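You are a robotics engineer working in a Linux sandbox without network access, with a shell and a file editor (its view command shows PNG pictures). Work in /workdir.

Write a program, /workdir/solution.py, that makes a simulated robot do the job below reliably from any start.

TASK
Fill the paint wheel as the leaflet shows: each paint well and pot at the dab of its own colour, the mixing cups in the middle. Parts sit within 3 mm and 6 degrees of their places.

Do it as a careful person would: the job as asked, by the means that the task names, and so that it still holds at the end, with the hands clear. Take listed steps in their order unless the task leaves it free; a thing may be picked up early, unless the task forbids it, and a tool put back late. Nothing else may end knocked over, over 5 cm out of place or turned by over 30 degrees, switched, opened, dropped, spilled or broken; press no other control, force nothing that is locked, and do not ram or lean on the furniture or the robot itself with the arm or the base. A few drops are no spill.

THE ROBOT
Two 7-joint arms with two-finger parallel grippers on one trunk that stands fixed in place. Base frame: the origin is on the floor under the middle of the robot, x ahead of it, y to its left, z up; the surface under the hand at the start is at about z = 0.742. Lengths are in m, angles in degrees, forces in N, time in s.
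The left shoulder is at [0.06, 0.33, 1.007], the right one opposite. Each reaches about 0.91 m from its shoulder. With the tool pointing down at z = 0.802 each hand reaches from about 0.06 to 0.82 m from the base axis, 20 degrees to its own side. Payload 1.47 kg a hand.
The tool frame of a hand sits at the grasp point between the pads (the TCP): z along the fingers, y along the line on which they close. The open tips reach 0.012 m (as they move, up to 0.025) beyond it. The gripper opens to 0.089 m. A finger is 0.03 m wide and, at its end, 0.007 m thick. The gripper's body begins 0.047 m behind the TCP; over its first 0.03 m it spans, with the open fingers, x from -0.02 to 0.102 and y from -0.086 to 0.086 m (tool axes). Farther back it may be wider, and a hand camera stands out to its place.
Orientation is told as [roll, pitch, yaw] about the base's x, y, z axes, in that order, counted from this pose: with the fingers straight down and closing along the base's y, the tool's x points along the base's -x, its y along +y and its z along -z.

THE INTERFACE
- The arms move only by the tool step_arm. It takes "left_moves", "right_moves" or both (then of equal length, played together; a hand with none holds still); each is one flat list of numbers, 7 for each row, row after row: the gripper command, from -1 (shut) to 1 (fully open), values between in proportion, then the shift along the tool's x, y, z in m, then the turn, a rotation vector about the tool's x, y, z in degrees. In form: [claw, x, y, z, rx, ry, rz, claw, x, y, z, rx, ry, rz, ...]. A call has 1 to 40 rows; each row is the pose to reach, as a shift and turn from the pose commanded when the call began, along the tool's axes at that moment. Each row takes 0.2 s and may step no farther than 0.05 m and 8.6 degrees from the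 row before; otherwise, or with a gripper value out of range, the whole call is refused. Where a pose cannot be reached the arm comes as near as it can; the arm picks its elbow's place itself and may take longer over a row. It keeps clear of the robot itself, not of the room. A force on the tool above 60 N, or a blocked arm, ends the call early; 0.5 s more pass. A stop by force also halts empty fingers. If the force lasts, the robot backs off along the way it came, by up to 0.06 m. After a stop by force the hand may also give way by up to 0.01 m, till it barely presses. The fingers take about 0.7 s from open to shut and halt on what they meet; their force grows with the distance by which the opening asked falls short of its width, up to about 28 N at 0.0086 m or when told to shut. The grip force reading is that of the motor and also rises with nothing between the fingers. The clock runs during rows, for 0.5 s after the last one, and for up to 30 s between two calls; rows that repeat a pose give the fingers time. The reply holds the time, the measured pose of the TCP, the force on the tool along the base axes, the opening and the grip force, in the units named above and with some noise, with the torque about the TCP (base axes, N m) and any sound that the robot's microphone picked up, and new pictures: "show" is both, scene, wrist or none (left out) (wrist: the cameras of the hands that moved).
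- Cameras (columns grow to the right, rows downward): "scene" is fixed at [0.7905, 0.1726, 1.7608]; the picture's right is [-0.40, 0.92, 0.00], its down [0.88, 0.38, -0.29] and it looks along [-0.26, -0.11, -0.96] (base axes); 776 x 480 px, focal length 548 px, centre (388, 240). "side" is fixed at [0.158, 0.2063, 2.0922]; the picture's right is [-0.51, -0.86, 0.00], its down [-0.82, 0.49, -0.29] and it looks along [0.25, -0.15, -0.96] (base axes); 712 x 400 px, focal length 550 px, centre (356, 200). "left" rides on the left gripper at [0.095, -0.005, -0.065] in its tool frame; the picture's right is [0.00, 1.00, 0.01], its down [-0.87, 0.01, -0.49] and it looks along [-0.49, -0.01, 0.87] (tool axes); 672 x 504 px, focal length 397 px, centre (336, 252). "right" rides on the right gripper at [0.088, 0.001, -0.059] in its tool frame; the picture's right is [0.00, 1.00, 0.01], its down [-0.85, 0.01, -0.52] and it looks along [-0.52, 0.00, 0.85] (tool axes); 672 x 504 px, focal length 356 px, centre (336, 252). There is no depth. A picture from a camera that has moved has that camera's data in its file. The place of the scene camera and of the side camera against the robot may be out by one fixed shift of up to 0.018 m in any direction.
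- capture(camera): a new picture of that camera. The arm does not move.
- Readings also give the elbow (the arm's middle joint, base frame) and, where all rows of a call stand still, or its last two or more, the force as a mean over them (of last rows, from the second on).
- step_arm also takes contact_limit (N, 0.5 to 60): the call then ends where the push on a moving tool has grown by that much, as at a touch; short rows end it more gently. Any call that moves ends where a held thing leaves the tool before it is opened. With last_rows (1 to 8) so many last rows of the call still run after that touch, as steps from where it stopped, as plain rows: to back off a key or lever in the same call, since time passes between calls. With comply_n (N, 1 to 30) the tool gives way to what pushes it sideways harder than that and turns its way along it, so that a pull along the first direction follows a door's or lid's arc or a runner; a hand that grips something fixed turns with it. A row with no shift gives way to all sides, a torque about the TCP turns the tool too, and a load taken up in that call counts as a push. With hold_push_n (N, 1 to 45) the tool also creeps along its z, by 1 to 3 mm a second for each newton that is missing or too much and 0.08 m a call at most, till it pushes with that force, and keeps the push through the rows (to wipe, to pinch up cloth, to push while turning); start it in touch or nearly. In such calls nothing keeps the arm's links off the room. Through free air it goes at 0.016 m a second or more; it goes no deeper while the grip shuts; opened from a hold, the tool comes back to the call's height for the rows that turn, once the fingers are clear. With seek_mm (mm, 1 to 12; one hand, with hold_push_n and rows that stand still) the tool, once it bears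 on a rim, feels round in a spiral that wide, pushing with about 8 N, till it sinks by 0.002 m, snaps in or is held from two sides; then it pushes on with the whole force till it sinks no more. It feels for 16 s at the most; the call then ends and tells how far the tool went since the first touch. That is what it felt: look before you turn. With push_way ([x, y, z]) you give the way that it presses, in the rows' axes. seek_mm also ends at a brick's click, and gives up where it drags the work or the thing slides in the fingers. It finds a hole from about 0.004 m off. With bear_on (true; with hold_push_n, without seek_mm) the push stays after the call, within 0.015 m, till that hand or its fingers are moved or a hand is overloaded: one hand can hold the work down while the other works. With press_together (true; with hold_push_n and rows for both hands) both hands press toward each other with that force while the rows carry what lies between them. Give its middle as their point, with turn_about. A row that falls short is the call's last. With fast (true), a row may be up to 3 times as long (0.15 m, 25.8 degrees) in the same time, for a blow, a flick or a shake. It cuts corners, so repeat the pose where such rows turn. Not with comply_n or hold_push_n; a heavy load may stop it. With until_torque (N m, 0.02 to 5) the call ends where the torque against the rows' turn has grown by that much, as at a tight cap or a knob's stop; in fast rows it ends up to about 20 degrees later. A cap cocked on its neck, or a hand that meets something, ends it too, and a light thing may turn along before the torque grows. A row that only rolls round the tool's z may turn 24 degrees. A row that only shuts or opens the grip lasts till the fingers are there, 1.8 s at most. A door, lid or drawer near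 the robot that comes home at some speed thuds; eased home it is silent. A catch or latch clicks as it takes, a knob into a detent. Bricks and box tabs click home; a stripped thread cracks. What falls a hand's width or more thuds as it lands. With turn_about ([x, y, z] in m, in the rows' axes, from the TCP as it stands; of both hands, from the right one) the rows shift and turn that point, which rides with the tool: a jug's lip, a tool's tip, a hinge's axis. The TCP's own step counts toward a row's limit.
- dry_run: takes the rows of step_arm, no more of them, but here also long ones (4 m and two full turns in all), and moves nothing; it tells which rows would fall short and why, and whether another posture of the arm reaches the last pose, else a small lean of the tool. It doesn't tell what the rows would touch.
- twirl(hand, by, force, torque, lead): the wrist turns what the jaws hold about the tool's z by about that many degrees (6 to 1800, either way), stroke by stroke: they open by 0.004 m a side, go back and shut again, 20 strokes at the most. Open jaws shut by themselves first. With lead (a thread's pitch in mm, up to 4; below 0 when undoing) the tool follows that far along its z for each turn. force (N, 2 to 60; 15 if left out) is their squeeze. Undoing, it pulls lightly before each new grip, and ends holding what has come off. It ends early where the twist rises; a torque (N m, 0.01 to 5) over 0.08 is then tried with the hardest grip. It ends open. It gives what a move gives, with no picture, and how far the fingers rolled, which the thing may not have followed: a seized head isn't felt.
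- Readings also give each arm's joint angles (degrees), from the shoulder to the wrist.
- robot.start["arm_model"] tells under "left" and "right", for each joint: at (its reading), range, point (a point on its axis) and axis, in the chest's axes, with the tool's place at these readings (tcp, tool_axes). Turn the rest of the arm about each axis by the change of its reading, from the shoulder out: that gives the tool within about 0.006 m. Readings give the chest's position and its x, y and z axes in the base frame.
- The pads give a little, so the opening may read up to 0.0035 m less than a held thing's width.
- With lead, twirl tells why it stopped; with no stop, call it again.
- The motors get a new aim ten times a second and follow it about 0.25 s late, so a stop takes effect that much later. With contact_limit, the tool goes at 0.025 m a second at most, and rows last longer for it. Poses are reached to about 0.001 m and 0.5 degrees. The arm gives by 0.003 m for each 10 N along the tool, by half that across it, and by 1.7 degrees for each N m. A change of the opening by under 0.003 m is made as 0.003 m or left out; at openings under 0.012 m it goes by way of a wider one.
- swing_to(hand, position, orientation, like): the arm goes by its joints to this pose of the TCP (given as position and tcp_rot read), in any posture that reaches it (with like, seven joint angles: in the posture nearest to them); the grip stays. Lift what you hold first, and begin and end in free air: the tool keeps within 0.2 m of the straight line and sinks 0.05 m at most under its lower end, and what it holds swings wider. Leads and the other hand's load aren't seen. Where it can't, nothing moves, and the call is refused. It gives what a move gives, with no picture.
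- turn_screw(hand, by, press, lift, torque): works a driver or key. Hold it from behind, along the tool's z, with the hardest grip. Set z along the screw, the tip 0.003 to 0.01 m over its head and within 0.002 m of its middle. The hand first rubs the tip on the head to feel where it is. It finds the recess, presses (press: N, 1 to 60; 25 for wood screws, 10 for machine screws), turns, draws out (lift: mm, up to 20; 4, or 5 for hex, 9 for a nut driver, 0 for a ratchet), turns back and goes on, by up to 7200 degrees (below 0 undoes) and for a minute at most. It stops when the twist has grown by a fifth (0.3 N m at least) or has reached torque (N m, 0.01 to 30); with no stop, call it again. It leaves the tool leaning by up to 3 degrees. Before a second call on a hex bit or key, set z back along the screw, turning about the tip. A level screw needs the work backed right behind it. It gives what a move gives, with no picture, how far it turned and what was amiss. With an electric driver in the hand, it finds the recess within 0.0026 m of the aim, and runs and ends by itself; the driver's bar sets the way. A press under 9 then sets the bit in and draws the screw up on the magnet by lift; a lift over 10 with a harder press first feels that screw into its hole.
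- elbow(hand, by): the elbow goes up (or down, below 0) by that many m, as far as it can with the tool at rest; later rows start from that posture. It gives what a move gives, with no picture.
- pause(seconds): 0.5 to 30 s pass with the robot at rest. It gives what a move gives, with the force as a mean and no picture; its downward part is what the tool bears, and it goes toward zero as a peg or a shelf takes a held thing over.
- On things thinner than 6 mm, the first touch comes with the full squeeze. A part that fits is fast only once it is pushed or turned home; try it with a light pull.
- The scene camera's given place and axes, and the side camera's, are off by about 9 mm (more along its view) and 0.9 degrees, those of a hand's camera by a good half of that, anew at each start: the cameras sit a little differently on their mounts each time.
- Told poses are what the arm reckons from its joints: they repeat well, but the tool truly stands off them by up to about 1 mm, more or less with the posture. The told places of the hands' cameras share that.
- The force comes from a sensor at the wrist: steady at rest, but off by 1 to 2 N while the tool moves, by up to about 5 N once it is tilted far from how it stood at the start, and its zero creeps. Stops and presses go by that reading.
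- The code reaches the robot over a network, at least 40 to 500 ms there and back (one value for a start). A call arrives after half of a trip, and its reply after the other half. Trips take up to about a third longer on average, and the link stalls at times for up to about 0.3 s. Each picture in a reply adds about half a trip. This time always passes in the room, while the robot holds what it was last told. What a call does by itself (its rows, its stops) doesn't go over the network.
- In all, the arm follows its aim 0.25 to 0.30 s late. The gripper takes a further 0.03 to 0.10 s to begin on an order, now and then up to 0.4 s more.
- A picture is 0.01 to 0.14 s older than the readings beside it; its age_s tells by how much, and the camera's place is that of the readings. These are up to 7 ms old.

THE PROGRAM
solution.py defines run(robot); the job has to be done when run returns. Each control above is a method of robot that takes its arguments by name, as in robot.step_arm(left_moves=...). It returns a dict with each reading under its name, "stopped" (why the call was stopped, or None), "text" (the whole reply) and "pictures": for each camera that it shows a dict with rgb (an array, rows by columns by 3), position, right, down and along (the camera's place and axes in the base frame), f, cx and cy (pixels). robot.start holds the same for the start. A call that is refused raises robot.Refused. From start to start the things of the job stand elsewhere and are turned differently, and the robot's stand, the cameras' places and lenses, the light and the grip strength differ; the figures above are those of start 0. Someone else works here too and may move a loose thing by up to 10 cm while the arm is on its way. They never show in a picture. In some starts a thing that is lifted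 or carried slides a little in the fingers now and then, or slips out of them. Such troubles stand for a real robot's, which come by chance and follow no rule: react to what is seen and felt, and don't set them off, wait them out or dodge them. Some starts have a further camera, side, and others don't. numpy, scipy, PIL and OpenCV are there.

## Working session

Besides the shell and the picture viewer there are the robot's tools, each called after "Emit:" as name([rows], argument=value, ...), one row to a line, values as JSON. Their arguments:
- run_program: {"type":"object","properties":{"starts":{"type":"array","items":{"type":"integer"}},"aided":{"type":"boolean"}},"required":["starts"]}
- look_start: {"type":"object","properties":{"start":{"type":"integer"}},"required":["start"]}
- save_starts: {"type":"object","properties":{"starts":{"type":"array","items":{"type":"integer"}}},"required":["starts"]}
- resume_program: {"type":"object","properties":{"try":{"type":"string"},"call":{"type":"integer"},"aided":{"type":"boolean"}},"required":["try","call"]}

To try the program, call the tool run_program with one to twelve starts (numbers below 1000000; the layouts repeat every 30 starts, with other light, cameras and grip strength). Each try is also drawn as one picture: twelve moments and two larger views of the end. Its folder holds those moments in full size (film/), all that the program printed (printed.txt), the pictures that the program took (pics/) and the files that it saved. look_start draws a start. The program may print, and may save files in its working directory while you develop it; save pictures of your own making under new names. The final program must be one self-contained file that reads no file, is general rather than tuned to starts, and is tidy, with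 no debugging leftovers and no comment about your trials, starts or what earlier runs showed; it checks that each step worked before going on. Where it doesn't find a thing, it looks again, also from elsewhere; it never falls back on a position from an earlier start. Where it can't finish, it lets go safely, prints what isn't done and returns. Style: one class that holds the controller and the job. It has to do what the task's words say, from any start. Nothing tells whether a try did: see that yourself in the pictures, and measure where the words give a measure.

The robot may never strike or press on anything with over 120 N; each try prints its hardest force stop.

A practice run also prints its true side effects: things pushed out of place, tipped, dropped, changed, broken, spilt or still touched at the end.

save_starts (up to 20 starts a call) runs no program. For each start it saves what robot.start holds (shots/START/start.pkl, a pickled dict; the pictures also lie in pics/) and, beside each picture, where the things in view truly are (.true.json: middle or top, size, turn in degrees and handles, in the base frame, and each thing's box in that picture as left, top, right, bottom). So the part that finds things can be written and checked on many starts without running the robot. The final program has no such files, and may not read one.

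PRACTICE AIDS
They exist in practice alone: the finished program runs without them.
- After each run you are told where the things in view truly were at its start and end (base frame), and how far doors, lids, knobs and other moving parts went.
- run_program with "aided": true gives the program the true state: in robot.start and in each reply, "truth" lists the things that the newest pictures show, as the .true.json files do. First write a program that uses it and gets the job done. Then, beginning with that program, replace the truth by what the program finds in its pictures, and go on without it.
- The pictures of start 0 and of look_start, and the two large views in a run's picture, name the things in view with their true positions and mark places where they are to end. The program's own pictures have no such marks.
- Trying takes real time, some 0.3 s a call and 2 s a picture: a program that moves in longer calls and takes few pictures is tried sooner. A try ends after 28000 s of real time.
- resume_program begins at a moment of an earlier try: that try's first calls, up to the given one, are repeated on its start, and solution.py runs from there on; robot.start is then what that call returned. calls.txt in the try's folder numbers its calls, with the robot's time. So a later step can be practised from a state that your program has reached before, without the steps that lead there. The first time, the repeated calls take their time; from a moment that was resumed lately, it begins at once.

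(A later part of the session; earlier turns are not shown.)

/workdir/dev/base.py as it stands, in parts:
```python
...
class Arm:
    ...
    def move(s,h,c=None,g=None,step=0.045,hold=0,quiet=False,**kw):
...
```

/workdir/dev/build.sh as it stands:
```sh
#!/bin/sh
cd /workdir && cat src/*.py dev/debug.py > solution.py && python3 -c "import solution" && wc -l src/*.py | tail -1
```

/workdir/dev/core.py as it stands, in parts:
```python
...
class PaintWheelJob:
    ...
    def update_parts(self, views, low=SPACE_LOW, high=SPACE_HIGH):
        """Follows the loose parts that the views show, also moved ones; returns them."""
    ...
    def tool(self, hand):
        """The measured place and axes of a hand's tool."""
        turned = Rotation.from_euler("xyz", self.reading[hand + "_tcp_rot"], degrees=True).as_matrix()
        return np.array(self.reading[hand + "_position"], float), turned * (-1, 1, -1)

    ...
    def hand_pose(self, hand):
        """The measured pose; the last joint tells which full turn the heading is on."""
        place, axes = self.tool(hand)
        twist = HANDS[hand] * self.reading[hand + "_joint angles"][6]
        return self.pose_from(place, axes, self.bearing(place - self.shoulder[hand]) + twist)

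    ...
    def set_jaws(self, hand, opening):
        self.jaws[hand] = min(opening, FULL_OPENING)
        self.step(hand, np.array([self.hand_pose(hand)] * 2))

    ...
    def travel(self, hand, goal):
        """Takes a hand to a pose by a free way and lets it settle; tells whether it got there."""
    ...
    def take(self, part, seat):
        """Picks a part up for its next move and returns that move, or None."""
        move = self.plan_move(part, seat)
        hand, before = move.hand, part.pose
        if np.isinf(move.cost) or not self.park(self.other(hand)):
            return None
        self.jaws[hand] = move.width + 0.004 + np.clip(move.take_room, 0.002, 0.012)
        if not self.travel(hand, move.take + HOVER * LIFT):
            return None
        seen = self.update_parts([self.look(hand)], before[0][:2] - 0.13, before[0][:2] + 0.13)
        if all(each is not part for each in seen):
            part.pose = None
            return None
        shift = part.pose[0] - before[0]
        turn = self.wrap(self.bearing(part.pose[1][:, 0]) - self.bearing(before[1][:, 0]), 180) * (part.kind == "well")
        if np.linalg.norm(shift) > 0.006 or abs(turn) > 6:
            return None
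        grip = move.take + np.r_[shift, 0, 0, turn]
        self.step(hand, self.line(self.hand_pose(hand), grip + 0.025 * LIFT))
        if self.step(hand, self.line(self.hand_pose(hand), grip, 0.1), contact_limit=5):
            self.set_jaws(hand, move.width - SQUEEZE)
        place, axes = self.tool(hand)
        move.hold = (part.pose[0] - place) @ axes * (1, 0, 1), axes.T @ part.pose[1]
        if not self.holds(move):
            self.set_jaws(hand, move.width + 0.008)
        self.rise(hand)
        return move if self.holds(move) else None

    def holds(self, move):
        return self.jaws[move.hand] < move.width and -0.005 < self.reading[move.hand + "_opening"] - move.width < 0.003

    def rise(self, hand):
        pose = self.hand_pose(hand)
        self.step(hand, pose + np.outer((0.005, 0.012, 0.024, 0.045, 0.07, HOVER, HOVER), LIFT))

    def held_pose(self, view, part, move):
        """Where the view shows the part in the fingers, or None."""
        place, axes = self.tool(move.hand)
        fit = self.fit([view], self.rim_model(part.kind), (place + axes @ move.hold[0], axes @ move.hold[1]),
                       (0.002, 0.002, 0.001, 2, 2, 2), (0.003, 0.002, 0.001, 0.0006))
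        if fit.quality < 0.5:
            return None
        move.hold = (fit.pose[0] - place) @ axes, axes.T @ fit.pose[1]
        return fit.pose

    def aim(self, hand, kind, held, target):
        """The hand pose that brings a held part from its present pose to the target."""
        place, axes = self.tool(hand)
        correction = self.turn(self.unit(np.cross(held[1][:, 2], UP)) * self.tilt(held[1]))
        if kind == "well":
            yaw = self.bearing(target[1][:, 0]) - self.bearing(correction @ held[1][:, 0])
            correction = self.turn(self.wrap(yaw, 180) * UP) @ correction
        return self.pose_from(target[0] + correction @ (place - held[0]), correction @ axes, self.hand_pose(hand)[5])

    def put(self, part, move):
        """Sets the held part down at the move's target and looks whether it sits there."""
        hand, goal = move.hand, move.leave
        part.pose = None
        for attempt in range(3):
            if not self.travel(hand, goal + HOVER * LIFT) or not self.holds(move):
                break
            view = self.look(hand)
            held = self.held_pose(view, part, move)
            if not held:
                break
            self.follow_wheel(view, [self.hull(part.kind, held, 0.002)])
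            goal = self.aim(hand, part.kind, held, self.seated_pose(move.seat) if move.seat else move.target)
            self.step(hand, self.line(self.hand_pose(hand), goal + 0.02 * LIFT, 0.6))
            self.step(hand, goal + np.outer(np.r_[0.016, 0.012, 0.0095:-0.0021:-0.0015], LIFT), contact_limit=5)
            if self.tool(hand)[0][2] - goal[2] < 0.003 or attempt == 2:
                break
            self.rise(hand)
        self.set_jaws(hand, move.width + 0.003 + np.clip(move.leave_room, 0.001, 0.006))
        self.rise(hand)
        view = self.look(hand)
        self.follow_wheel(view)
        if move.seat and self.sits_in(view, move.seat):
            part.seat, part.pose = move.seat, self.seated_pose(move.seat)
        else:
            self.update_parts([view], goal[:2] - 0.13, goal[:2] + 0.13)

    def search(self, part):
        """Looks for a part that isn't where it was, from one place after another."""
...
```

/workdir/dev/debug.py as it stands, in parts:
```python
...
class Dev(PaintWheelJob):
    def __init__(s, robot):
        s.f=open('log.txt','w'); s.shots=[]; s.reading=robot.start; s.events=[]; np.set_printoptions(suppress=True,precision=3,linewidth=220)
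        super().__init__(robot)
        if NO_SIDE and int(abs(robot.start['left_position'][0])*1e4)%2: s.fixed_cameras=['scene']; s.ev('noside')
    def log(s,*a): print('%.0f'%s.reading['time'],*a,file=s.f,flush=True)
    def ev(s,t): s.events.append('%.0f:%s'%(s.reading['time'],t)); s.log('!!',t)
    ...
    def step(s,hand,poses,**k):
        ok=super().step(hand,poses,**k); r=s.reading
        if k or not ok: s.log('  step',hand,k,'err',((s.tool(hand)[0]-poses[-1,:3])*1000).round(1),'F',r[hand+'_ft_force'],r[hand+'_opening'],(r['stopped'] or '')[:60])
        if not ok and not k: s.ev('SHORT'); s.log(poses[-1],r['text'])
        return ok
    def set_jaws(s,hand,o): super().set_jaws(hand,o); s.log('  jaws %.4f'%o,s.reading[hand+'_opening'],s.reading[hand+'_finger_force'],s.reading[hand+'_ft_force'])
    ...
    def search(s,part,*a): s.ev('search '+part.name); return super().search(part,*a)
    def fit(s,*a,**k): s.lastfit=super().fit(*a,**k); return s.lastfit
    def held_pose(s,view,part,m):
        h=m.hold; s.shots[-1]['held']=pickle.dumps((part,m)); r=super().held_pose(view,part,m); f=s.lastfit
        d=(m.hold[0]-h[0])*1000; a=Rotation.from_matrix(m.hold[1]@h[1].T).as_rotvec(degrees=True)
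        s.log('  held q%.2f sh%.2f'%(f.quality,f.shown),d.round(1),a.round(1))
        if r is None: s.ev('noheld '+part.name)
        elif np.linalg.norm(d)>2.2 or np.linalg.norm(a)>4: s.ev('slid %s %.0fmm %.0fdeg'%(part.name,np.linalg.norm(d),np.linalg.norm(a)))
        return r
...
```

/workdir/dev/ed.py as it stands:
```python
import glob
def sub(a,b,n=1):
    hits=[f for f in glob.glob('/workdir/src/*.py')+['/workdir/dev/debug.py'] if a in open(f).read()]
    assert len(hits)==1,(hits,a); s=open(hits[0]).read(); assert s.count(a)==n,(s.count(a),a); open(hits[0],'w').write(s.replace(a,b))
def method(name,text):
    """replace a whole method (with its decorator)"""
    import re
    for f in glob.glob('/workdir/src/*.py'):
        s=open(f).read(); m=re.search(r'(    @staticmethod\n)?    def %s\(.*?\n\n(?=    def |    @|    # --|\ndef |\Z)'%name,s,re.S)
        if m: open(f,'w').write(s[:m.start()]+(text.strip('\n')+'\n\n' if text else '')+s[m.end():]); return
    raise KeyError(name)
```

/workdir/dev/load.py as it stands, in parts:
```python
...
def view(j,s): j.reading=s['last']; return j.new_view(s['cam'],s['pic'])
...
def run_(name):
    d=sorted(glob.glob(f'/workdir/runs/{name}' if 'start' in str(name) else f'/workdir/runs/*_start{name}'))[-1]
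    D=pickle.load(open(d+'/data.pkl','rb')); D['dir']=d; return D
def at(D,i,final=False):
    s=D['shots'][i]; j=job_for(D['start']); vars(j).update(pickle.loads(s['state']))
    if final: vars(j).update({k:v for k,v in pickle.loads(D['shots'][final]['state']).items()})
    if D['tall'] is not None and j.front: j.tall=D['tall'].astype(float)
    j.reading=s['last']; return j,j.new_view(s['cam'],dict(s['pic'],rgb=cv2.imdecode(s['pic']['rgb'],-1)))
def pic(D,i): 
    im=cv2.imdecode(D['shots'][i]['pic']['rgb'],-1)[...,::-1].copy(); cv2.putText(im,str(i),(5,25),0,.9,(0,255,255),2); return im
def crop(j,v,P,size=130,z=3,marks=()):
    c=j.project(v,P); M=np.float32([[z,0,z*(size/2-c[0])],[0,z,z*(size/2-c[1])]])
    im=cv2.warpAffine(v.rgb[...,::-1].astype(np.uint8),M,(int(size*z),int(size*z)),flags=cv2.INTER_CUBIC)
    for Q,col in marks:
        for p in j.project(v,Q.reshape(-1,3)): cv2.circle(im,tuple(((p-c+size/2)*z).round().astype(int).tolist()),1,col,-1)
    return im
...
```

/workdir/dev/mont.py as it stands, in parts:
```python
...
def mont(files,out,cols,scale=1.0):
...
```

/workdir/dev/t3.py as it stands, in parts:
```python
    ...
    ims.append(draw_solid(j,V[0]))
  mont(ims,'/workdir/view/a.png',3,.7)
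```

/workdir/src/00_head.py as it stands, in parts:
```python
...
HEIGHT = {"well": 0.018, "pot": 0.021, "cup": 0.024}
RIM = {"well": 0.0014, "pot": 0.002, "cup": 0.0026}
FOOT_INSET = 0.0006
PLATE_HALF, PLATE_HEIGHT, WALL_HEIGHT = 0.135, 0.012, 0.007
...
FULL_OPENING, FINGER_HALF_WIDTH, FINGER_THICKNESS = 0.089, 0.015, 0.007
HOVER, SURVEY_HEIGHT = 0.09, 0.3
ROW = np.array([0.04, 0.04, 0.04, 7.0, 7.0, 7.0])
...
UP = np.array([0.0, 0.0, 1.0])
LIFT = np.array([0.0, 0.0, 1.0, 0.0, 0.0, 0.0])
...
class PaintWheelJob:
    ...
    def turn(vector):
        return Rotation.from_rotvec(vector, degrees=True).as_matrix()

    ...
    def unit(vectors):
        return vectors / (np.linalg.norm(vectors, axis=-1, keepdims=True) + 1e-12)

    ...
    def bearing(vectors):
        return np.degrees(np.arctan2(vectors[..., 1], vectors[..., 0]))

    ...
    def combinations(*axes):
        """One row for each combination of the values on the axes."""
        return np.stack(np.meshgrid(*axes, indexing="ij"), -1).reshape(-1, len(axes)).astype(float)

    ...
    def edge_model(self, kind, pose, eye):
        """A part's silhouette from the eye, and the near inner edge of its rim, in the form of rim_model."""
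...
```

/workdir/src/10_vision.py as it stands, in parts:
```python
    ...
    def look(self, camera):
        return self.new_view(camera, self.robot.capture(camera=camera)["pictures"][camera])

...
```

```bash
cd /workdir/dev; python3 - <<'E'
from ed import *
sub('RIM = {"well": 0.0014, "pot": 0.002, "cup": 0.0026}','RIM = {"well": 0.0013, "pot": 0.002, "cup": 0.0032}')
sub("FOOT_INSET = 0.0006","FOOT_INSET = 0.0003")
sub("HOVER, SURVEY_HEIGHT = 0.09, 0.3","HOVER, SURVEY_HEIGHT = 0.065, 0.3")
sub("(0.005, 0.012, 0.024, 0.045, 0.07, HOVER, HOVER)","(0.004, 0.011, 0.022, 0.042, HOVER, HOVER)")
method('held_pose','''
    def held_pose(self, view, part, move):
        """Where the view shows the part in the fingers, in which it may have slid."""
        place, axes = self.tool(move.hand)

        def fit_from(x, z, pitch, slack, reaches):
            pose = place + axes @ (move.hold[0] + (x, 0, z)), axes @ self.turn((0, pitch, 0)) @ move.hold[1]
            return self.fit([view], self.edge_model(part.kind, pose, view.place), pose, slack, reaches,
                            [np.ones_like(view.clear)])

        fit = fit_from(0, 0, 0, (0.0003, 0.0003, 0.0001, 0.1, 0.1, 0.1), (0.0012, 0.0008))
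        if fit.quality < 0.7:
            guesses = self.combinations((-0.004, 0, 0.004), (0, 0.004), (-24, -12, 0, 12, 24))
            slid = max((fit_from(*guess, (0.001, 0.001, 0.001, 2, 2, 0.5), (0.003, 0.0015, 0.0008))
                        for guess in guesses), key=lambda each: each.quality)
            fit = slid if slid.quality > max(fit.quality + 0.15, 0.5) else fit
        move.hold = (fit.pose[0] - place) @ axes, axes.T @ fit.pose[1]
        return fit.pose
''')
sub('''            held = self.held_pose(view, part, move)
            if not held:
                break
''','''            held = self.held_pose(view, part, move)
''')
sub("0.0095:-0.0021:-0.0015], LIFT), contact_limit=5)","0.0095:-0.0021:-0.0015], LIFT), contact_limit=9)")
sub('''            self.rise(hand)
        self.set_jaws(hand, move.width + 0.003''','''            self.rise(hand)
        if not self.holds(move):
            return self.look_for_dropped(hand, part)
        self.set_jaws(hand, move.width + 0.003''')
sub('''        self.rise(hand)
        return move if self.holds(move) else None
''','''        self.rise(hand)
        if self.jaws[hand] < move.width and not self.holds(move):
            self.look_for_dropped(hand, part)
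        return move if self.holds(move) else None

    def look_for_dropped(self, hand, part):
        part.pose, pose = None, self.hand_pose(hand)
        self.jaws[hand] = FULL_OPENING
        outward = self.unit((pose[:3] - self.shoulder[hand]) * (1, 1, 0))
        for twist in (0, 100, -100):
            self.travel(hand, np.r_[pose[:2] - 0.04 * outward[:2], self.table + 0.15, 14 * outward[:2],
                                    self.bearing(outward) + twist])
            self.update_parts([self.look(hand)], pose[:2] - 0.15, pose[:2] + 0.15)
''')
sub('''        if not ok and not k: s.ev('SHORT'); s.log(poses[-1],r['text'])
''','''        if 'left the tool' in (r['stopped'] or ''): s.ev('SLIP'); s.log(r['stopped'][:20],len(poses),s.tool(hand)[0])
        elif not ok and not k: s.ev('SHORT'); s.log(poses[-1],r['text'])
''')
sub("s.log('  held q%.2f sh%.2f'%(f.quality,f.shown),","s.log('  held q%.2f'%s.fits[0].quality,'best %.2f'%max(x.quality for x in s.fits),")
sub("h=m.hold; s.shots","s.fits=[]; h=m.hold; s.shots")
sub("s.lastfit=super().fit(*a,**k); return","s.lastfit=super().fit(*a,**k); s.fits.append(s.lastfit); return")
sub("s.shots=[]; s.reading","s.fits=[]; s.shots=[]; s.reading")
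E
./build.sh
```

```text
 1246 total
```

Emit:
run_program(starts=[0,3,4,5,6,7])

```text
start 0: the program ran to its end; ended at 708 s after 395 calls; force stops 0; side effects: none; picture: runs/011_start0/film.png
truly, at the start (base frame, m): paint wheel base middle [0.529, 0.074, 0.752], turned 82.0 degrees; lemon yellow paint well middle [0.784, -0.203, 0.751], turned 91.0 degrees; ochre paint well middle [0.683, -0.249, 0.751], turned -76.0 degrees; orange paint well middle [0.679, 0.32, 0.751], turned -149.0 degrees; scarlet paint well middle [0.556, -0.1, 0.751], turned -4.0 degrees; rose paint well middle [0.716, -0.173, 0.751], turned 174.0 degrees; violet paint well middle [0.651, -0.124, 0.751], turned 148.0 degrees; ultramarine paint well middle [0.448, 0.325, 0.751], turned 112.0 degrees; turquoise paint well middle [0.643, 0.26, 0.751], turned -153.0 degrees; sap green paint well middle [0.479, -0.177, 0.751], turned 75.0 degrees; umber paint well middle [0.737, 0.405, 0.751], turned 5.0 degrees; pale grey paint well middle [0.353, 0.377, 0.751], turned 168.0 degrees; lamp black paint well middle [0.498, -0.273, 0.751], turned 164.0 degrees; sky blue gouache pot middle [0.585, 0.318, 0.753], turned -74.0 degrees; mint green gouache pot middle [0.558, -0.288, 0.753], turned -154.0 degrees; crimson gouache pot middle [0.345, 0.281, 0.753], turned -55.0 degrees
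truly, at the end (base frame, m): paint wheel base middle [0.529, 0.074, 0.752], turned 82.0 degrees; lemon yellow paint well middle [0.438, 0.087, 0.763], turned 172.0 degrees; ochre paint well middle [0.456, 0.13, 0.763], turned -38.0 degrees; orange paint well middle [0.495, 0.158, 0.763], turned -68.0 degrees; scarlet paint well middle [0.541, 0.165, 0.763], turned 82.0 degrees; rose paint well middle [0.585, 0.146, 0.763], turned 52.0 degrees; violet paint well middle [0.614, 0.109, 0.763], turned -157.0 degrees; ultramarine paint well middle [0.62, 0.061, 0.763], turned -8.0 degrees; turquoise paint well middle [0.601, 0.018, 0.763], turned 142.0 degrees; sap green paint well middle [0.563, -0.011, 0.763], turned 112.0 degrees; umber paint well middle [0.517, -0.016, 0.763], turned -97.0 degrees; pale grey paint well middle [0.473, 0.002, 0.763], turned -128.0 degrees; lamp black paint well middle [0.445, 0.04, 0.763], turned -157.0 degrees; sky blue gouache pot middle [0.438, 0.194, 0.765], turned -103.0 degrees; mint green gouache pot middle [0.409, -0.017, 0.765], turned -115.0 degrees; crimson gouache pot middle [0.62, -0.046, 0.765], turned -127.0 degrees
The paint wheel is filled.
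384:slid pale grey 3mm 2deg; 422:slid umber 4mm 1deg; 450:slid sap green 2mm 0deg; 496:notake sand; 497:notake sand; 512:slid sand 3mm 1deg; 551:slid crimson 3mm 1deg; 616:slid sky blue 3mm 0deg; 642:slid mixing 5mm 1deg; 670:slid mixing 4mm 2deg; 695:slid mixing 6mm 1deg cpu 23

start 3: the program ran to its end; ended at 742 s after 390 calls; force stops 0; side effects: none; picture: runs/011_start3/film.png
truly, at the start (base frame, m): paint wheel base middle [0.594, -0.018, 0.755], turned -95.0 degrees; lemon yellow paint well middle [0.416, 0.045, 0.755], turned 30.0 degrees; ochre paint well middle [0.594, 0.341, 0.755], turned -130.0 degrees; orange paint well middle [0.75, -0.262, 0.755], turned -13.0 degrees; scarlet paint well middle [0.807, 0.206, 0.755], turned 6.0 degrees; rose paint well middle [0.56, 0.271, 0.755], turned -98.0 degrees; violet paint well middle [0.729, -0.188, 0.755], turned 118.0 degrees; ultramarine paint well middle [0.393, 0.212, 0.755], turned -178.0 degrees; turquoise paint well middle [0.473, 0.217, 0.755], turned -13.0 degrees; sap green paint well middle [0.649, 0.156, 0.755], turned 177.0 degrees; umber paint well middle [0.73, -0.435, 0.755], turned -6.0 degrees; pale grey paint well middle [0.654, -0.213, 0.755], turned -113.0 degrees; lamp black paint well middle [0.779, -0.113, 0.755], turned -65.0 degrees; sky blue gouache pot middle [0.411, -0.299, 0.756], turned -74.0 degrees; mint green gouache pot middle [0.427, -0.158, 0.756], turned 80.0 degrees; crimson gouache pot middle [0.589, -0.254, 0.756], turned 99.0 degrees
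truly, at the end (base frame, m): paint wheel base middle [0.594, -0.018, 0.755], turned -95.0 degrees; lemon yellow paint well middle [0.679, -0.026, 0.766], turned -5.0 degrees; ochre paint well middle [0.664, -0.068, 0.766], turned -35.0 degrees; orange paint well middle [0.63, -0.096, 0.766], turned -66.0 degrees; scarlet paint well middle [0.586, -0.104, 0.766], turned -95.0 degrees; rose paint well middle [0.545, -0.088, 0.766], turned -126.0 degrees; violet paint well middle [0.516, -0.054, 0.766], turned -156.0 degrees; ultramarine paint well middle [0.508, -0.01, 0.766], turned 175.0 degrees; turquoise paint well middle [0.524, 0.031, 0.766], turned -35.0 degrees; sap green paint well middle [0.558, 0.059, 0.766], turned -65.0 degrees; umber paint well middle [0.602, 0.067, 0.766], turned 85.0 degrees; pale grey paint well middle [0.644, 0.052, 0.766], turned -126.0 degrees; lamp black paint well middle [0.672, 0.017, 0.766], turned 25.0 degrees; sky blue gouache pot middle [0.684, -0.127, 0.768], turned -48.0 degrees; mint green gouache pot middle [0.703, 0.072, 0.768], turned 120.0 degrees; crimson gouache pot middle [0.504, 0.09, 0.768], turned 124.0 degrees
The paint wheel is filled.
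161:SHORT; 409:notake pale grey; 410:notake pale grey; 410:search pale grey; 429:SLIP; 449:NOTSEATED pale grey; 497:slid umber 3mm 1deg; 555:slid sand 3mm 0deg; 579:slid crimson 3mm 1deg; 649:slid sky blue 2mm 1deg; 676:slid mixing 4mm 2deg; 700:slid mixing 6mm 1deg; 728:slid mixing 4mm 2deg cpu 22

start 4: the program ran to its end; ended at 866 s after 513 calls; force stops 0; side effects: none; picture: runs/011_start4/film.png
truly, at the start (base frame, m): paint wheel base middle [0.676, 0.022, 0.751], turned -85.0 degrees; lemon yellow paint well middle [0.826, 0.313, 0.751], turned 19.0 degrees; ochre paint well middle [0.565, -0.387, 0.751], turned 135.0 degrees; orange paint well middle [0.678, 0.317, 0.751], turned -82.0 degrees; scarlet paint well middle [0.519, 0.212, 0.751], turned 168.0 degrees; rose paint well middle [0.663, -0.205, 0.751], turned -115.0 degrees; violet paint well middle [0.46, 0.316, 0.751], turned 106.0 degrees; ultramarine paint well middle [0.494, -0.194, 0.751], turned 69.0 degrees; turquoise paint well middle [0.756, -0.225, 0.751], turned 143.0 degrees; sap green paint well middle [0.611, 0.306, 0.751], turned -113.0 degrees; umber paint well middle [0.654, 0.205, 0.751], turned 178.0 degrees; pale grey paint well middle [0.735, 0.249, 0.751], turned -33.0 degrees; lamp black paint well middle [0.72, -0.364, 0.751], turned -143.0 degrees; sky blue gouache pot middle [0.496, -0.087, 0.752], turned -118.0 degrees; mint green gouache pot middle [0.869, 0.382, 0.752], turned -174.0 degrees; crimson gouache pot middle [0.689, 0.38, 0.752], turned -155.0 degrees
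truly, at the end (base frame, m): paint wheel base middle [0.676, 0.022, 0.751], turned -85.0 degrees; lemon yellow paint well middle [0.772, 0.031, 0.763], turned 5.0 degrees; ochre paint well middle [0.764, -0.018, 0.763], turned 156.0 degrees; orange paint well middle [0.732, -0.056, 0.763], turned -55.0 degrees; scarlet paint well middle [0.685, -0.073, 0.763], turned 95.0 degrees; rose paint well middle [0.636, -0.064, 0.763], turned -115.0 degrees; violet paint well middle [0.598, -0.033, 0.763], turned 36.0 degrees; ultramarine paint well middle [0.581, 0.014, 0.763], turned 5.0 degrees; turquoise paint well middle [0.592, 0.062, 0.767], turned 158.0 degrees; sap green paint well middle [0.621, 0.101, 0.763], turned -54.0 degrees; umber paint well middle [0.667, 0.118, 0.763], turned -85.0 degrees; pale grey paint well middle [0.716, 0.109, 0.763], turned -115.0 degrees; lamp black paint well middle [0.755, 0.078, 0.763], turned -145.0 degrees; sky blue gouache pot middle [0.798, -0.079, 0.765], turned -68.0 degrees; mint green gouache pot middle [0.777, 0.144, 0.765], turned 149.0 degrees; crimson gouache pot middle [0.554, 0.124, 0.765], turned -173.0 degrees
Not done: turquoise well.
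157:SLIP; 178:notake orange; 194:slid orange 2mm 1deg; 282:SLIP; 302:NOTSEATED turquoise; 302:search turquoise; 417:SLIP; 435:NOTSEATED violet; 482:notake rose; 482:search rose; 500:slid rose 2mm 0deg; 526:stage lamp black; 529:nowheel; 536:nowheel; 642:slid umber 3mm 0deg; 669:slid sap green 2mm 0deg; 732:slid crimson 4mm 1deg; 755:slid mint green 6mm 2deg; 826:slid mixing 3mm 2deg cpu 30

start 5: the program ran to its end; ended at 767 s after 467 calls; force stops 0; side effects: none; picture: runs/011_start5/film.png
truly, at the start (base frame, m): paint wheel base middle [0.671, -0.034, 0.75], turned -113.0 degrees; lemon yellow paint well middle [0.634, -0.385, 0.749], turned -51.0 degrees; ochre paint well middle [0.499, 0.122, 0.749], turned -96.0 degrees; orange paint well middle [0.624, -0.306, 0.749], turned 85.0 degrees; scarlet paint well middle [0.686, -0.299, 0.749], turned 136.0 degrees; rose paint well middle [0.905, -0.275, 0.749], turned 112.0 degrees; violet paint well middle [0.896, 0.336, 0.749], turned 87.0 degrees; ultramarine paint well middle [0.833, 0.165, 0.749], turned 114.0 degrees; turquoise paint well middle [0.59, 0.324, 0.749], turned 139.0 degrees; sap green paint well middle [0.832, 0.271, 0.749], turned 77.0 degrees; umber paint well middle [0.78, 0.292, 0.749], turned 28.0 degrees; pale grey paint well middle [0.66, 0.176, 0.749], turned -14.0 degrees; lamp black paint well middle [0.634, -0.236, 0.749], turned -9.0 degrees; sky blue gouache pot middle [0.729, -0.25, 0.751], turned -176.0 degrees; mint green gouache pot middle [0.723, 0.366, 0.751], turned -57.0 degrees; crimson gouache pot middle [0.573, -0.202, 0.751], turned 154.0 degrees
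truly, at the end (base frame, m): paint wheel base middle [0.671, -0.034, 0.75], turned -113.0 degrees; lemon yellow paint well middle [0.754, -0.07, 0.761], turned 157.0 degrees; ochre paint well middle [0.726, -0.106, 0.761], turned -53.0 degrees; orange paint well middle [0.682, -0.124, 0.761], turned 97.0 degrees; scarlet paint well middle [0.636, -0.117, 0.761], turned 67.0 degrees; rose paint well middle [0.599, -0.089, 0.761], turned 38.0 degrees; violet paint well middle [0.582, -0.045, 0.761], turned 7.0 degrees; ultramarine paint well middle [0.588, 0.001, 0.761], turned -23.0 degrees; turquoise paint well middle [0.617, 0.038, 0.761], turned 127.0 degrees; sap green paint well middle [0.66, 0.055, 0.761], turned 97.0 degrees; umber paint well middle [0.706, 0.048, 0.761], turned 67.0 degrees; pale grey paint well middle [0.744, 0.02, 0.761], turned -143.0 degrees; lamp black paint well middle [0.761, -0.024, 0.761], turned -173.0 degrees; sky blue gouache pot middle [0.727, -0.173, 0.763], turned -165.0 degrees; mint green gouache pot middle [0.809, 0.022, 0.763], turned -126.0 degrees; crimson gouache pot middle [0.616, 0.104, 0.763], turned -152.0 degrees
The paint wheel is filled.
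138:SHORT; 208:SHORT; 343:notake rose; 343:search rose; 355:notake rose; 355:search rose; 366:notake rose; 366:search rose; 377:notake rose; 377:search rose; 406:slid rose 2mm 9deg; 413:slid rose 1mm 6deg; 514:SHORT; 641:nowheel; 673:slid sky blue 3mm 1deg; 679:SHORT; 708:slid mixing 5mm 1deg; 732:slid mixing 2mm 1deg; 756:slid mixing 3mm 1deg cpu 27

start 6: the program ran to its end; ended at 765 s after 399 calls; force stops 0; side effects: none; picture: runs/011_start6/film.png
truly, at the start (base frame, m): paint wheel base middle [0.602, -0.032, 0.742], turned 73.0 degrees; lemon yellow paint well middle [0.764, -0.369, 0.742], turned -107.0 degrees; ochre paint well middle [0.775, 0.114, 0.742], turned -76.0 degrees; orange paint well middle [0.439, -0.209, 0.742], turned 133.0 degrees; scarlet paint well middle [0.711, 0.139, 0.742], turned -97.0 degrees; rose paint well middle [0.492, -0.245, 0.742], turned -59.0 degrees; violet paint well middle [0.786, -0.157, 0.742], turned 78.0 degrees; ultramarine paint well middle [0.83, 0.036, 0.742], turned 28.0 degrees; turquoise paint well middle [0.696, 0.28, 0.742], turned 95.0 degrees; sap green paint well middle [0.745, 0.236, 0.742], turned 87.0 degrees; umber paint well middle [0.84, 0.205, 0.742], turned -153.0 degrees; pale grey paint well middle [0.669, 0.23, 0.742], turned 155.0 degrees; lamp black paint well middle [0.619, 0.265, 0.742], turned 35.0 degrees; sky blue gouache pot middle [0.635, -0.215, 0.743], turned 97.0 degrees; mint green gouache pot middle [0.789, -0.259, 0.743], turned 21.0 degrees; crimson gouache pot middle [0.556, -0.244, 0.743], turned -11.0 degrees
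truly, at the end (base frame, m): paint wheel base middle [0.602, -0.032, 0.742], turned 73.0 degrees; lemon yellow paint well middle [0.517, -0.006, 0.754], turned -17.0 degrees; ochre paint well middle [0.541, 0.033, 0.754], turned 133.0 degrees; orange paint well middle [0.582, 0.055, 0.754], turned 104.0 degrees; scarlet paint well middle [0.628, 0.053, 0.754], turned -107.0 degrees; rose paint well middle [0.666, 0.029, 0.754], turned 43.0 degrees; violet paint well middle [0.689, -0.011, 0.754], turned -167.0 degrees; ultramarine paint well middle [0.83, 0.036, 0.742], turned 28.0 degrees; turquoise paint well middle [0.664, -0.097, 0.754], turned 133.0 degrees; sap green paint well middle [0.623, -0.118, 0.754], turned 104.0 degrees; umber paint well middle [0.576, -0.117, 0.754], turned 74.0 degrees; pale grey paint well middle [0.537, -0.093, 0.754], turned 43.0 degrees; lamp black paint well middle [0.515, -0.053, 0.754], turned 13.0 degrees; sky blue gouache pot middle [0.533, 0.098, 0.755], turned 151.0 degrees; mint green gouache pot middle [0.472, -0.102, 0.755], turned -11.0 degrees; crimson gouache pot middle [0.672, -0.161, 0.755], turned -12.0 degrees
Not done: ultramarine well.
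136:notake scarlet; 138:notake scarlet; 316:noplan ultramarine; 316:notake ultramarine; 316:noplan ultramarine; 316:notake ultramarine; 316:noplan ultramarine; 316:notake ultramarine; 316:noplan ultramarine; 316:notake ultramarine; 316:noplan ultramarine; 316:notake ultramarine; 572:nowheel; 597:slid crimson 5mm 0deg; 622:slid mint green 3mm 1deg; 648:slid sky blue 3mm 1deg; 686:slid mixing 3mm 1deg; 718:slid mixing 3mm 1deg; 750:slid mixing 5mm 2deg cpu 21

start 7: the program ran to its end; ended at 801 s after 412 calls; force stops 0; side effects: none; picture: runs/011_start7/film.png
truly, at the start (base frame, m): paint wheel base middle [0.671, 0.075, 0.748], turned -105.0 degrees; lemon yellow paint well middle [0.629, 0.362, 0.747], turned 0.0 degrees; ochre paint well middle [0.666, 0.268, 0.747], turned -93.0 degrees; orange paint well middle [0.738, -0.245, 0.747], turned -27.0 degrees; scarlet paint well middle [0.615, 0.43, 0.747], turned 81.0 degrees; rose paint well middle [0.697, 0.367, 0.747], turned -25.0 degrees; violet paint well middle [0.456, -0.133, 0.747], turned -96.0 degrees; ultramarine paint well middle [0.577, -0.294, 0.747], turned 33.0 degrees; turquoise paint well middle [0.706, -0.17, 0.747], turned -78.0 degrees; sap green paint well middle [0.561, -0.132, 0.747], turned 99.0 degrees; umber paint well middle [0.646, -0.113, 0.747], turned 34.0 degrees; pale grey paint well middle [0.82, -0.329, 0.747], turned 140.0 degrees; lamp black paint well middle [0.564, 0.289, 0.747], turned -87.0 degrees; sky blue gouache pot middle [0.784, 0.335, 0.749], turned 174.0 degrees; mint green gouache pot middle [0.657, -0.185, 0.749], turned 148.0 degrees; crimson gouache pot middle [0.792, 0.255, 0.749], turned -143.0 degrees
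truly, at the end (base frame, m): paint wheel base middle [0.671, 0.075, 0.748], turned -105.0 degrees; lemon yellow paint well middle [0.761, 0.05, 0.76], turned -15.0 degrees; ochre paint well middle [0.736, 0.009, 0.76], turned -45.0 degrees; orange paint well middle [0.694, -0.015, 0.76], turned -75.0 degrees; scarlet paint well middle [0.647, -0.014, 0.76], turned 74.0 degrees; rose paint well middle [0.606, 0.009, 0.76], turned -135.0 degrees; violet paint well middle [0.582, 0.051, 0.76], turned -165.0 degrees; ultramarine paint well middle [0.582, 0.099, 0.76], turned 165.0 degrees; turquoise paint well middle [0.606, 0.14, 0.76], turned -46.0 degrees; sap green paint well middle [0.648, 0.164, 0.76], turned 105.0 degrees; umber paint well middle [0.696, 0.164, 0.76], turned 75.0 degrees; pale grey paint well middle [0.737, 0.14, 0.76], turned -135.0 degrees; lamp black paint well middle [0.761, 0.098, 0.76], turned 15.0 degrees; sky blue gouache pot middle [0.746, -0.058, 0.761], turned 127.0 degrees; mint green gouache pot middle [0.804, 0.15, 0.761], turned 174.0 degrees; crimson gouache pot middle [0.595, 0.208, 0.761], turned -115.0 degrees
The paint wheel is filled.
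62:SHORT; 188:slid orange 3mm 1deg; 228:SHORT; 348:slid ultramarine 3mm 1deg; 598:slid sand 3mm 1deg; 629:slid crimson 4mm 2deg; 659:slid mint green 4mm 2deg; 686:slid sky blue 5mm 2deg; 762:SHORT; 762:notake mixing cpu 25
```

```bash
cd /workdir; for s in 0 3 4 5 6 7; do L=runs/011_start$s/log.txt; echo == $s $(grep stock $L | cut -c1-90); grep -B1 -A1 '!! SHORT' $L | grep -v -e '!!' -e '--' | cut -c1-130; grep -E "^(left|right) hand|^stopped" $L | cut -c1-200; done; grep -E "wheel|held|sits" runs/011_start0/log.txt | tail -32 | cut -c1-90
```

```text
== 0 102 stock [0.529 0.074 0.755] 82.33561001002329 0.7431196335545894 1.0135430797037244 19 [
== 3 111 stock [ 0.594 -0.018 0.759] -95.39568056556321 0.7478298254386548 0.9531939164175346
161   step right {} err [1.8 0.1 4.7] F [0.2, 0.3, 1.4] 0.054 
161 [ 0.75  -0.263  0.806  0.     0.    76.939] time: 161.0
== 4 110 stock [0.676 0.022 0.755] -84.693026967422 0.7423150750109073 1.0666804371702865 19 [(
== 5 107 stock [ 0.673 -0.035 0.748] -113.06121369667413 0.7356335865366592 1.0096772239014726
138   step right {} err [ 1.5 -1.4 -4.7] F [-0.1, 0.1, 0.0] 0.04 
138 [  0.636  -0.118   0.85    1.089  -0.251 -23.298] time: 138.5
208   step right {} err [ 0.2  0.2 -5.3] F [0.1, 0.1, -0.4] 0.04 
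208 [ 0.727 -0.108  0.852  5.945  4.573 36.807] time: 207.8
514   step left {} err [-1.3 -0.4 -6.5] F [0.3, -0.2, -0.2] 0.04 
514 [  0.707   0.05    0.85    6.508  -2.327 -22.976] time: 514.1
679   step right {} err [ 0.8 -0.2 -5.5] F [-0.2, 0.2, 0.0] 0.034 
679 [ 0.73  -0.173  0.853 -0.682 -0.187  7.201] time: 679.2
== 6 117 stock [ 0.603 -0.031 0.743] 73.37693980354564 0.7311044556356144 0.9900851301518192 1
== 7 116 stock [0.672 0.075 0.751] -105.43063792875917 0.7389422942999728 1.0295604190100234 19
62   step right {} err [10.5 14.7 -5.8] F [0.2, -0.1, -0.1] 0.0889 stopped in row 14 (right hand): the arm was blocked (forearm
62 [ 0.5   -0.32   1.042 22.     0.     0.   ] time: 62.3
228   step left {} err [ 0.4  0.1 -5.1] F [0.0, 0.0, -0.9] 0.0308 
228 [  0.739   0.007   0.859  10.26   -9.685 -45.338] time: 228.5
762   step right {} err [11.6 -8.7 10.3] F [0.1, -0.3, 0.3] 0.0543 stopped in row 11 (right hand): the arm was blocked; the com
762 [ 0.42  -0.32   1.059  0.     0.    30.   ] time: 762.0
stopped in row 14 (right hand): the arm was blocked (forearm on something outside); the commanded pose is now the measured one
stopped in row 11 (right hand): the arm was blocked; the commanded pose is now the measured one
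528   held q0.62 best 0.75 [ 0. -0. -0.] [ 0. -0. -0.]
528   wheel q0.69 n106 [0.  0.1 0.3] [ 0.04 -0.02 -0.04]
536   wheel q0.57 n86 [ 0.  -0.   0.1] [ 0.03  0.01 -0.05]
536   sits sand True q0.95 [-0.   0.2  0.8] 0.7
551   held q0.37 best 0.57 [-1.8 -0.5  2. ] [-0.3  0.9  0. ]
551   wheel q0.77 n134 [-0.4 -0.5  0.9] [0.05 0.01 0.09]
559   wheel q0.72 n164 [0.1 0.2 0.9] [ 0.03 -0.01 -0.03]
559   sits crimson True q0.90 [-0.   0.3  0.7] 0.0
578   held q0.08 best 0.40 [-0. -0.  0.] [0. 0. 0.]
578   wheel q0.68 n56 [1.  1.  0.1] [ 0.   -0.   -0.13]
585   held q0.05 best 0.41 [-0.   0.1  0. ] [-0. -0. -0.]
585   wheel q0.64 n52 [0.1 0.2 0. ] [ 0.   -0.01  0.09]
592   held q0.10 best 0.41 [0.  0.1 0. ] [-0.  0.  0.]
592   wheel q0.68 n54 [-0.3 -0.1  0.2] [-0.01  0.01 -0.03]
600   wheel q0.51 n42 [ 0.3 -0.   0.3] [-0.01  0.02 -0.26]
600   sits mint green True q0.95 [ 0.1 -0.4  0.9] 0.6
616   held q0.44 best 0.59 [-2.2 -0.1  1.6] [ 0.2 -0.2 -0. ]
616   wheel q0.68 n64 [-1.5 -0.6  0.1] [0.01 0.02 0.08]
624   wheel q0.51 n49 [-0.1 -0.1 -0.1] [ 0.   -0.   -0.27]
624   sits sky blue True q0.97 [ 0.  -0.5  0.7] 0.3
642   held q0.38 best 0.62 [-3.3 -0.4  4.1] [-0.8  0.8 -0. ]
642   wheel q0.72 n169 [1.5 0.2 0.5] [-0.01 -0.08  0.66]
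650   wheel q0.70 n207 [0.1 0.1 0.5] [ 0.01 -0.1   0.01]
650   sits mixing True q0.97 [-0.2 -0.4 -0.1] 0.3
670   held q0.41 best 0.67 [-3.2 -0.6  2.9] [ 1. -2.  0.]
670   wheel q0.75 n156 [-0.9 -0.3  0.9] [-0.02  0.03 -0.05]
678   wheel q0.62 n166 [-0.1  0.4  0.7] [ 0.01 -0.01 -0.07]
678   sits mixing True q1.00 [0.4 0.1 0. ] 0.1
695   held q0.37 best 0.60 [-3.7 -0.1  4.2] [ 0.6  0.1 -0.1]
695   wheel q0.67 n146 [-0.1  0.   0.4] [ 0.05 -0.01 -0.06]
704   wheel q0.52 n131 [ 0.1 -0.   0.4] [ 0.02 -0.    0.01]
704   sits mixing True q0.97 [-0.  -0.1 -0.1] 0.1
```

```bash
cd /workdir/dev; cat >> load.py <<'E'
import re
def looks_before(D,pat):
    out=[];last=None
    for l in open(D['dir']+'/log.txt'):
        m=re.search(r'look (\d+)',l)
        if m: last=int(m.group(1))
        if re.search(pat,l) and last not in out: out.append(last)
    return out
def held(D,i):
    j,v=at(D,i);p,m=pickle.loads(D['shots'][i]['held']);pl,ax=j.tool(m.hand);return j,v,p,m,(pl+ax@m.hold[0],ax@m.hold[1])
def edges(j,v,k,pose): return pose[0]+j.edge_model(k,pose,v.place)[0]@pose[1].T
E
python3 - <<'E'
from load import *
ims=[]
for s,pat in ((0,'slid umber'),(0,'slid crimson'),(0,'held q0.08'),(0,'slid mixing'),(5,'slid rose'),(4,'slid mint'),(7,'slid orange'),(7,'slid sky')):
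    D=run_(s);i=looks_before(D,pat)[0];j,v,p,m,pose=held(D,i);q=j.held_pose(v,p,m)
    ims.append(crop(j,v,pose[0]-.008*UP,190,2,[(edges(j,v,p.kind,pose),(0,0,255)),(edges(j,v,p.kind,q),(0,255,0))]))
mont(ims,'/workdir/view/a.png',4)
ims=[]
for s in (3,4):
    D=run_(s)
    for i in looks_before(D,'SLIP'): ims.append(pic(D,i+1))
D=run_(5);ims.append(pic(D,looks_before(D,'notake rose')[0]))
D=run_(3);ims+=[pic(D,i) for i in looks_before(D,'notake pale')][1:]
for s in (4,6): D=run_(s);ims.append(pic(D,looks_before(D,'nowheel')[0]))
mont(ims,'/workdir/view/b.png',4,.56)
E
grep -A12 '!! SHORT' ../runs/011_start7/log.txt | head -0; grep -E "right_elbow|right_joint" ../runs/011_start7/log.txt; grep stock ../runs/011_start7/log.txt | cut -c80-
```

```text
right_joint angles: [19.9, -20.8, -14.3, 132.3, -10.2, 48.2, 17.4]
right_elbow: [0.011, -0.3609, 1.2991]
right_joint angles: [2.5, -23.0, -0.7, 124.4, -0.3, 78.8, -13.0]
right_elbow: [-0.0062, -0.3339, 1.2971]
right_joint angles: [20.8, -23.5, -17.0, 122.4, -6.3, 78.5, -24.2]
right_elbow: [-0.001, -0.3701, 1.2959]
90100234 19 [(array([0.061, 0.998, 0.   ]), np.float64(0.484000000000001)), (array([-0.999,  0.052,  0.   ]), np.float64(1.0920000000000014))] [0.876 0.007 0.739]
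```

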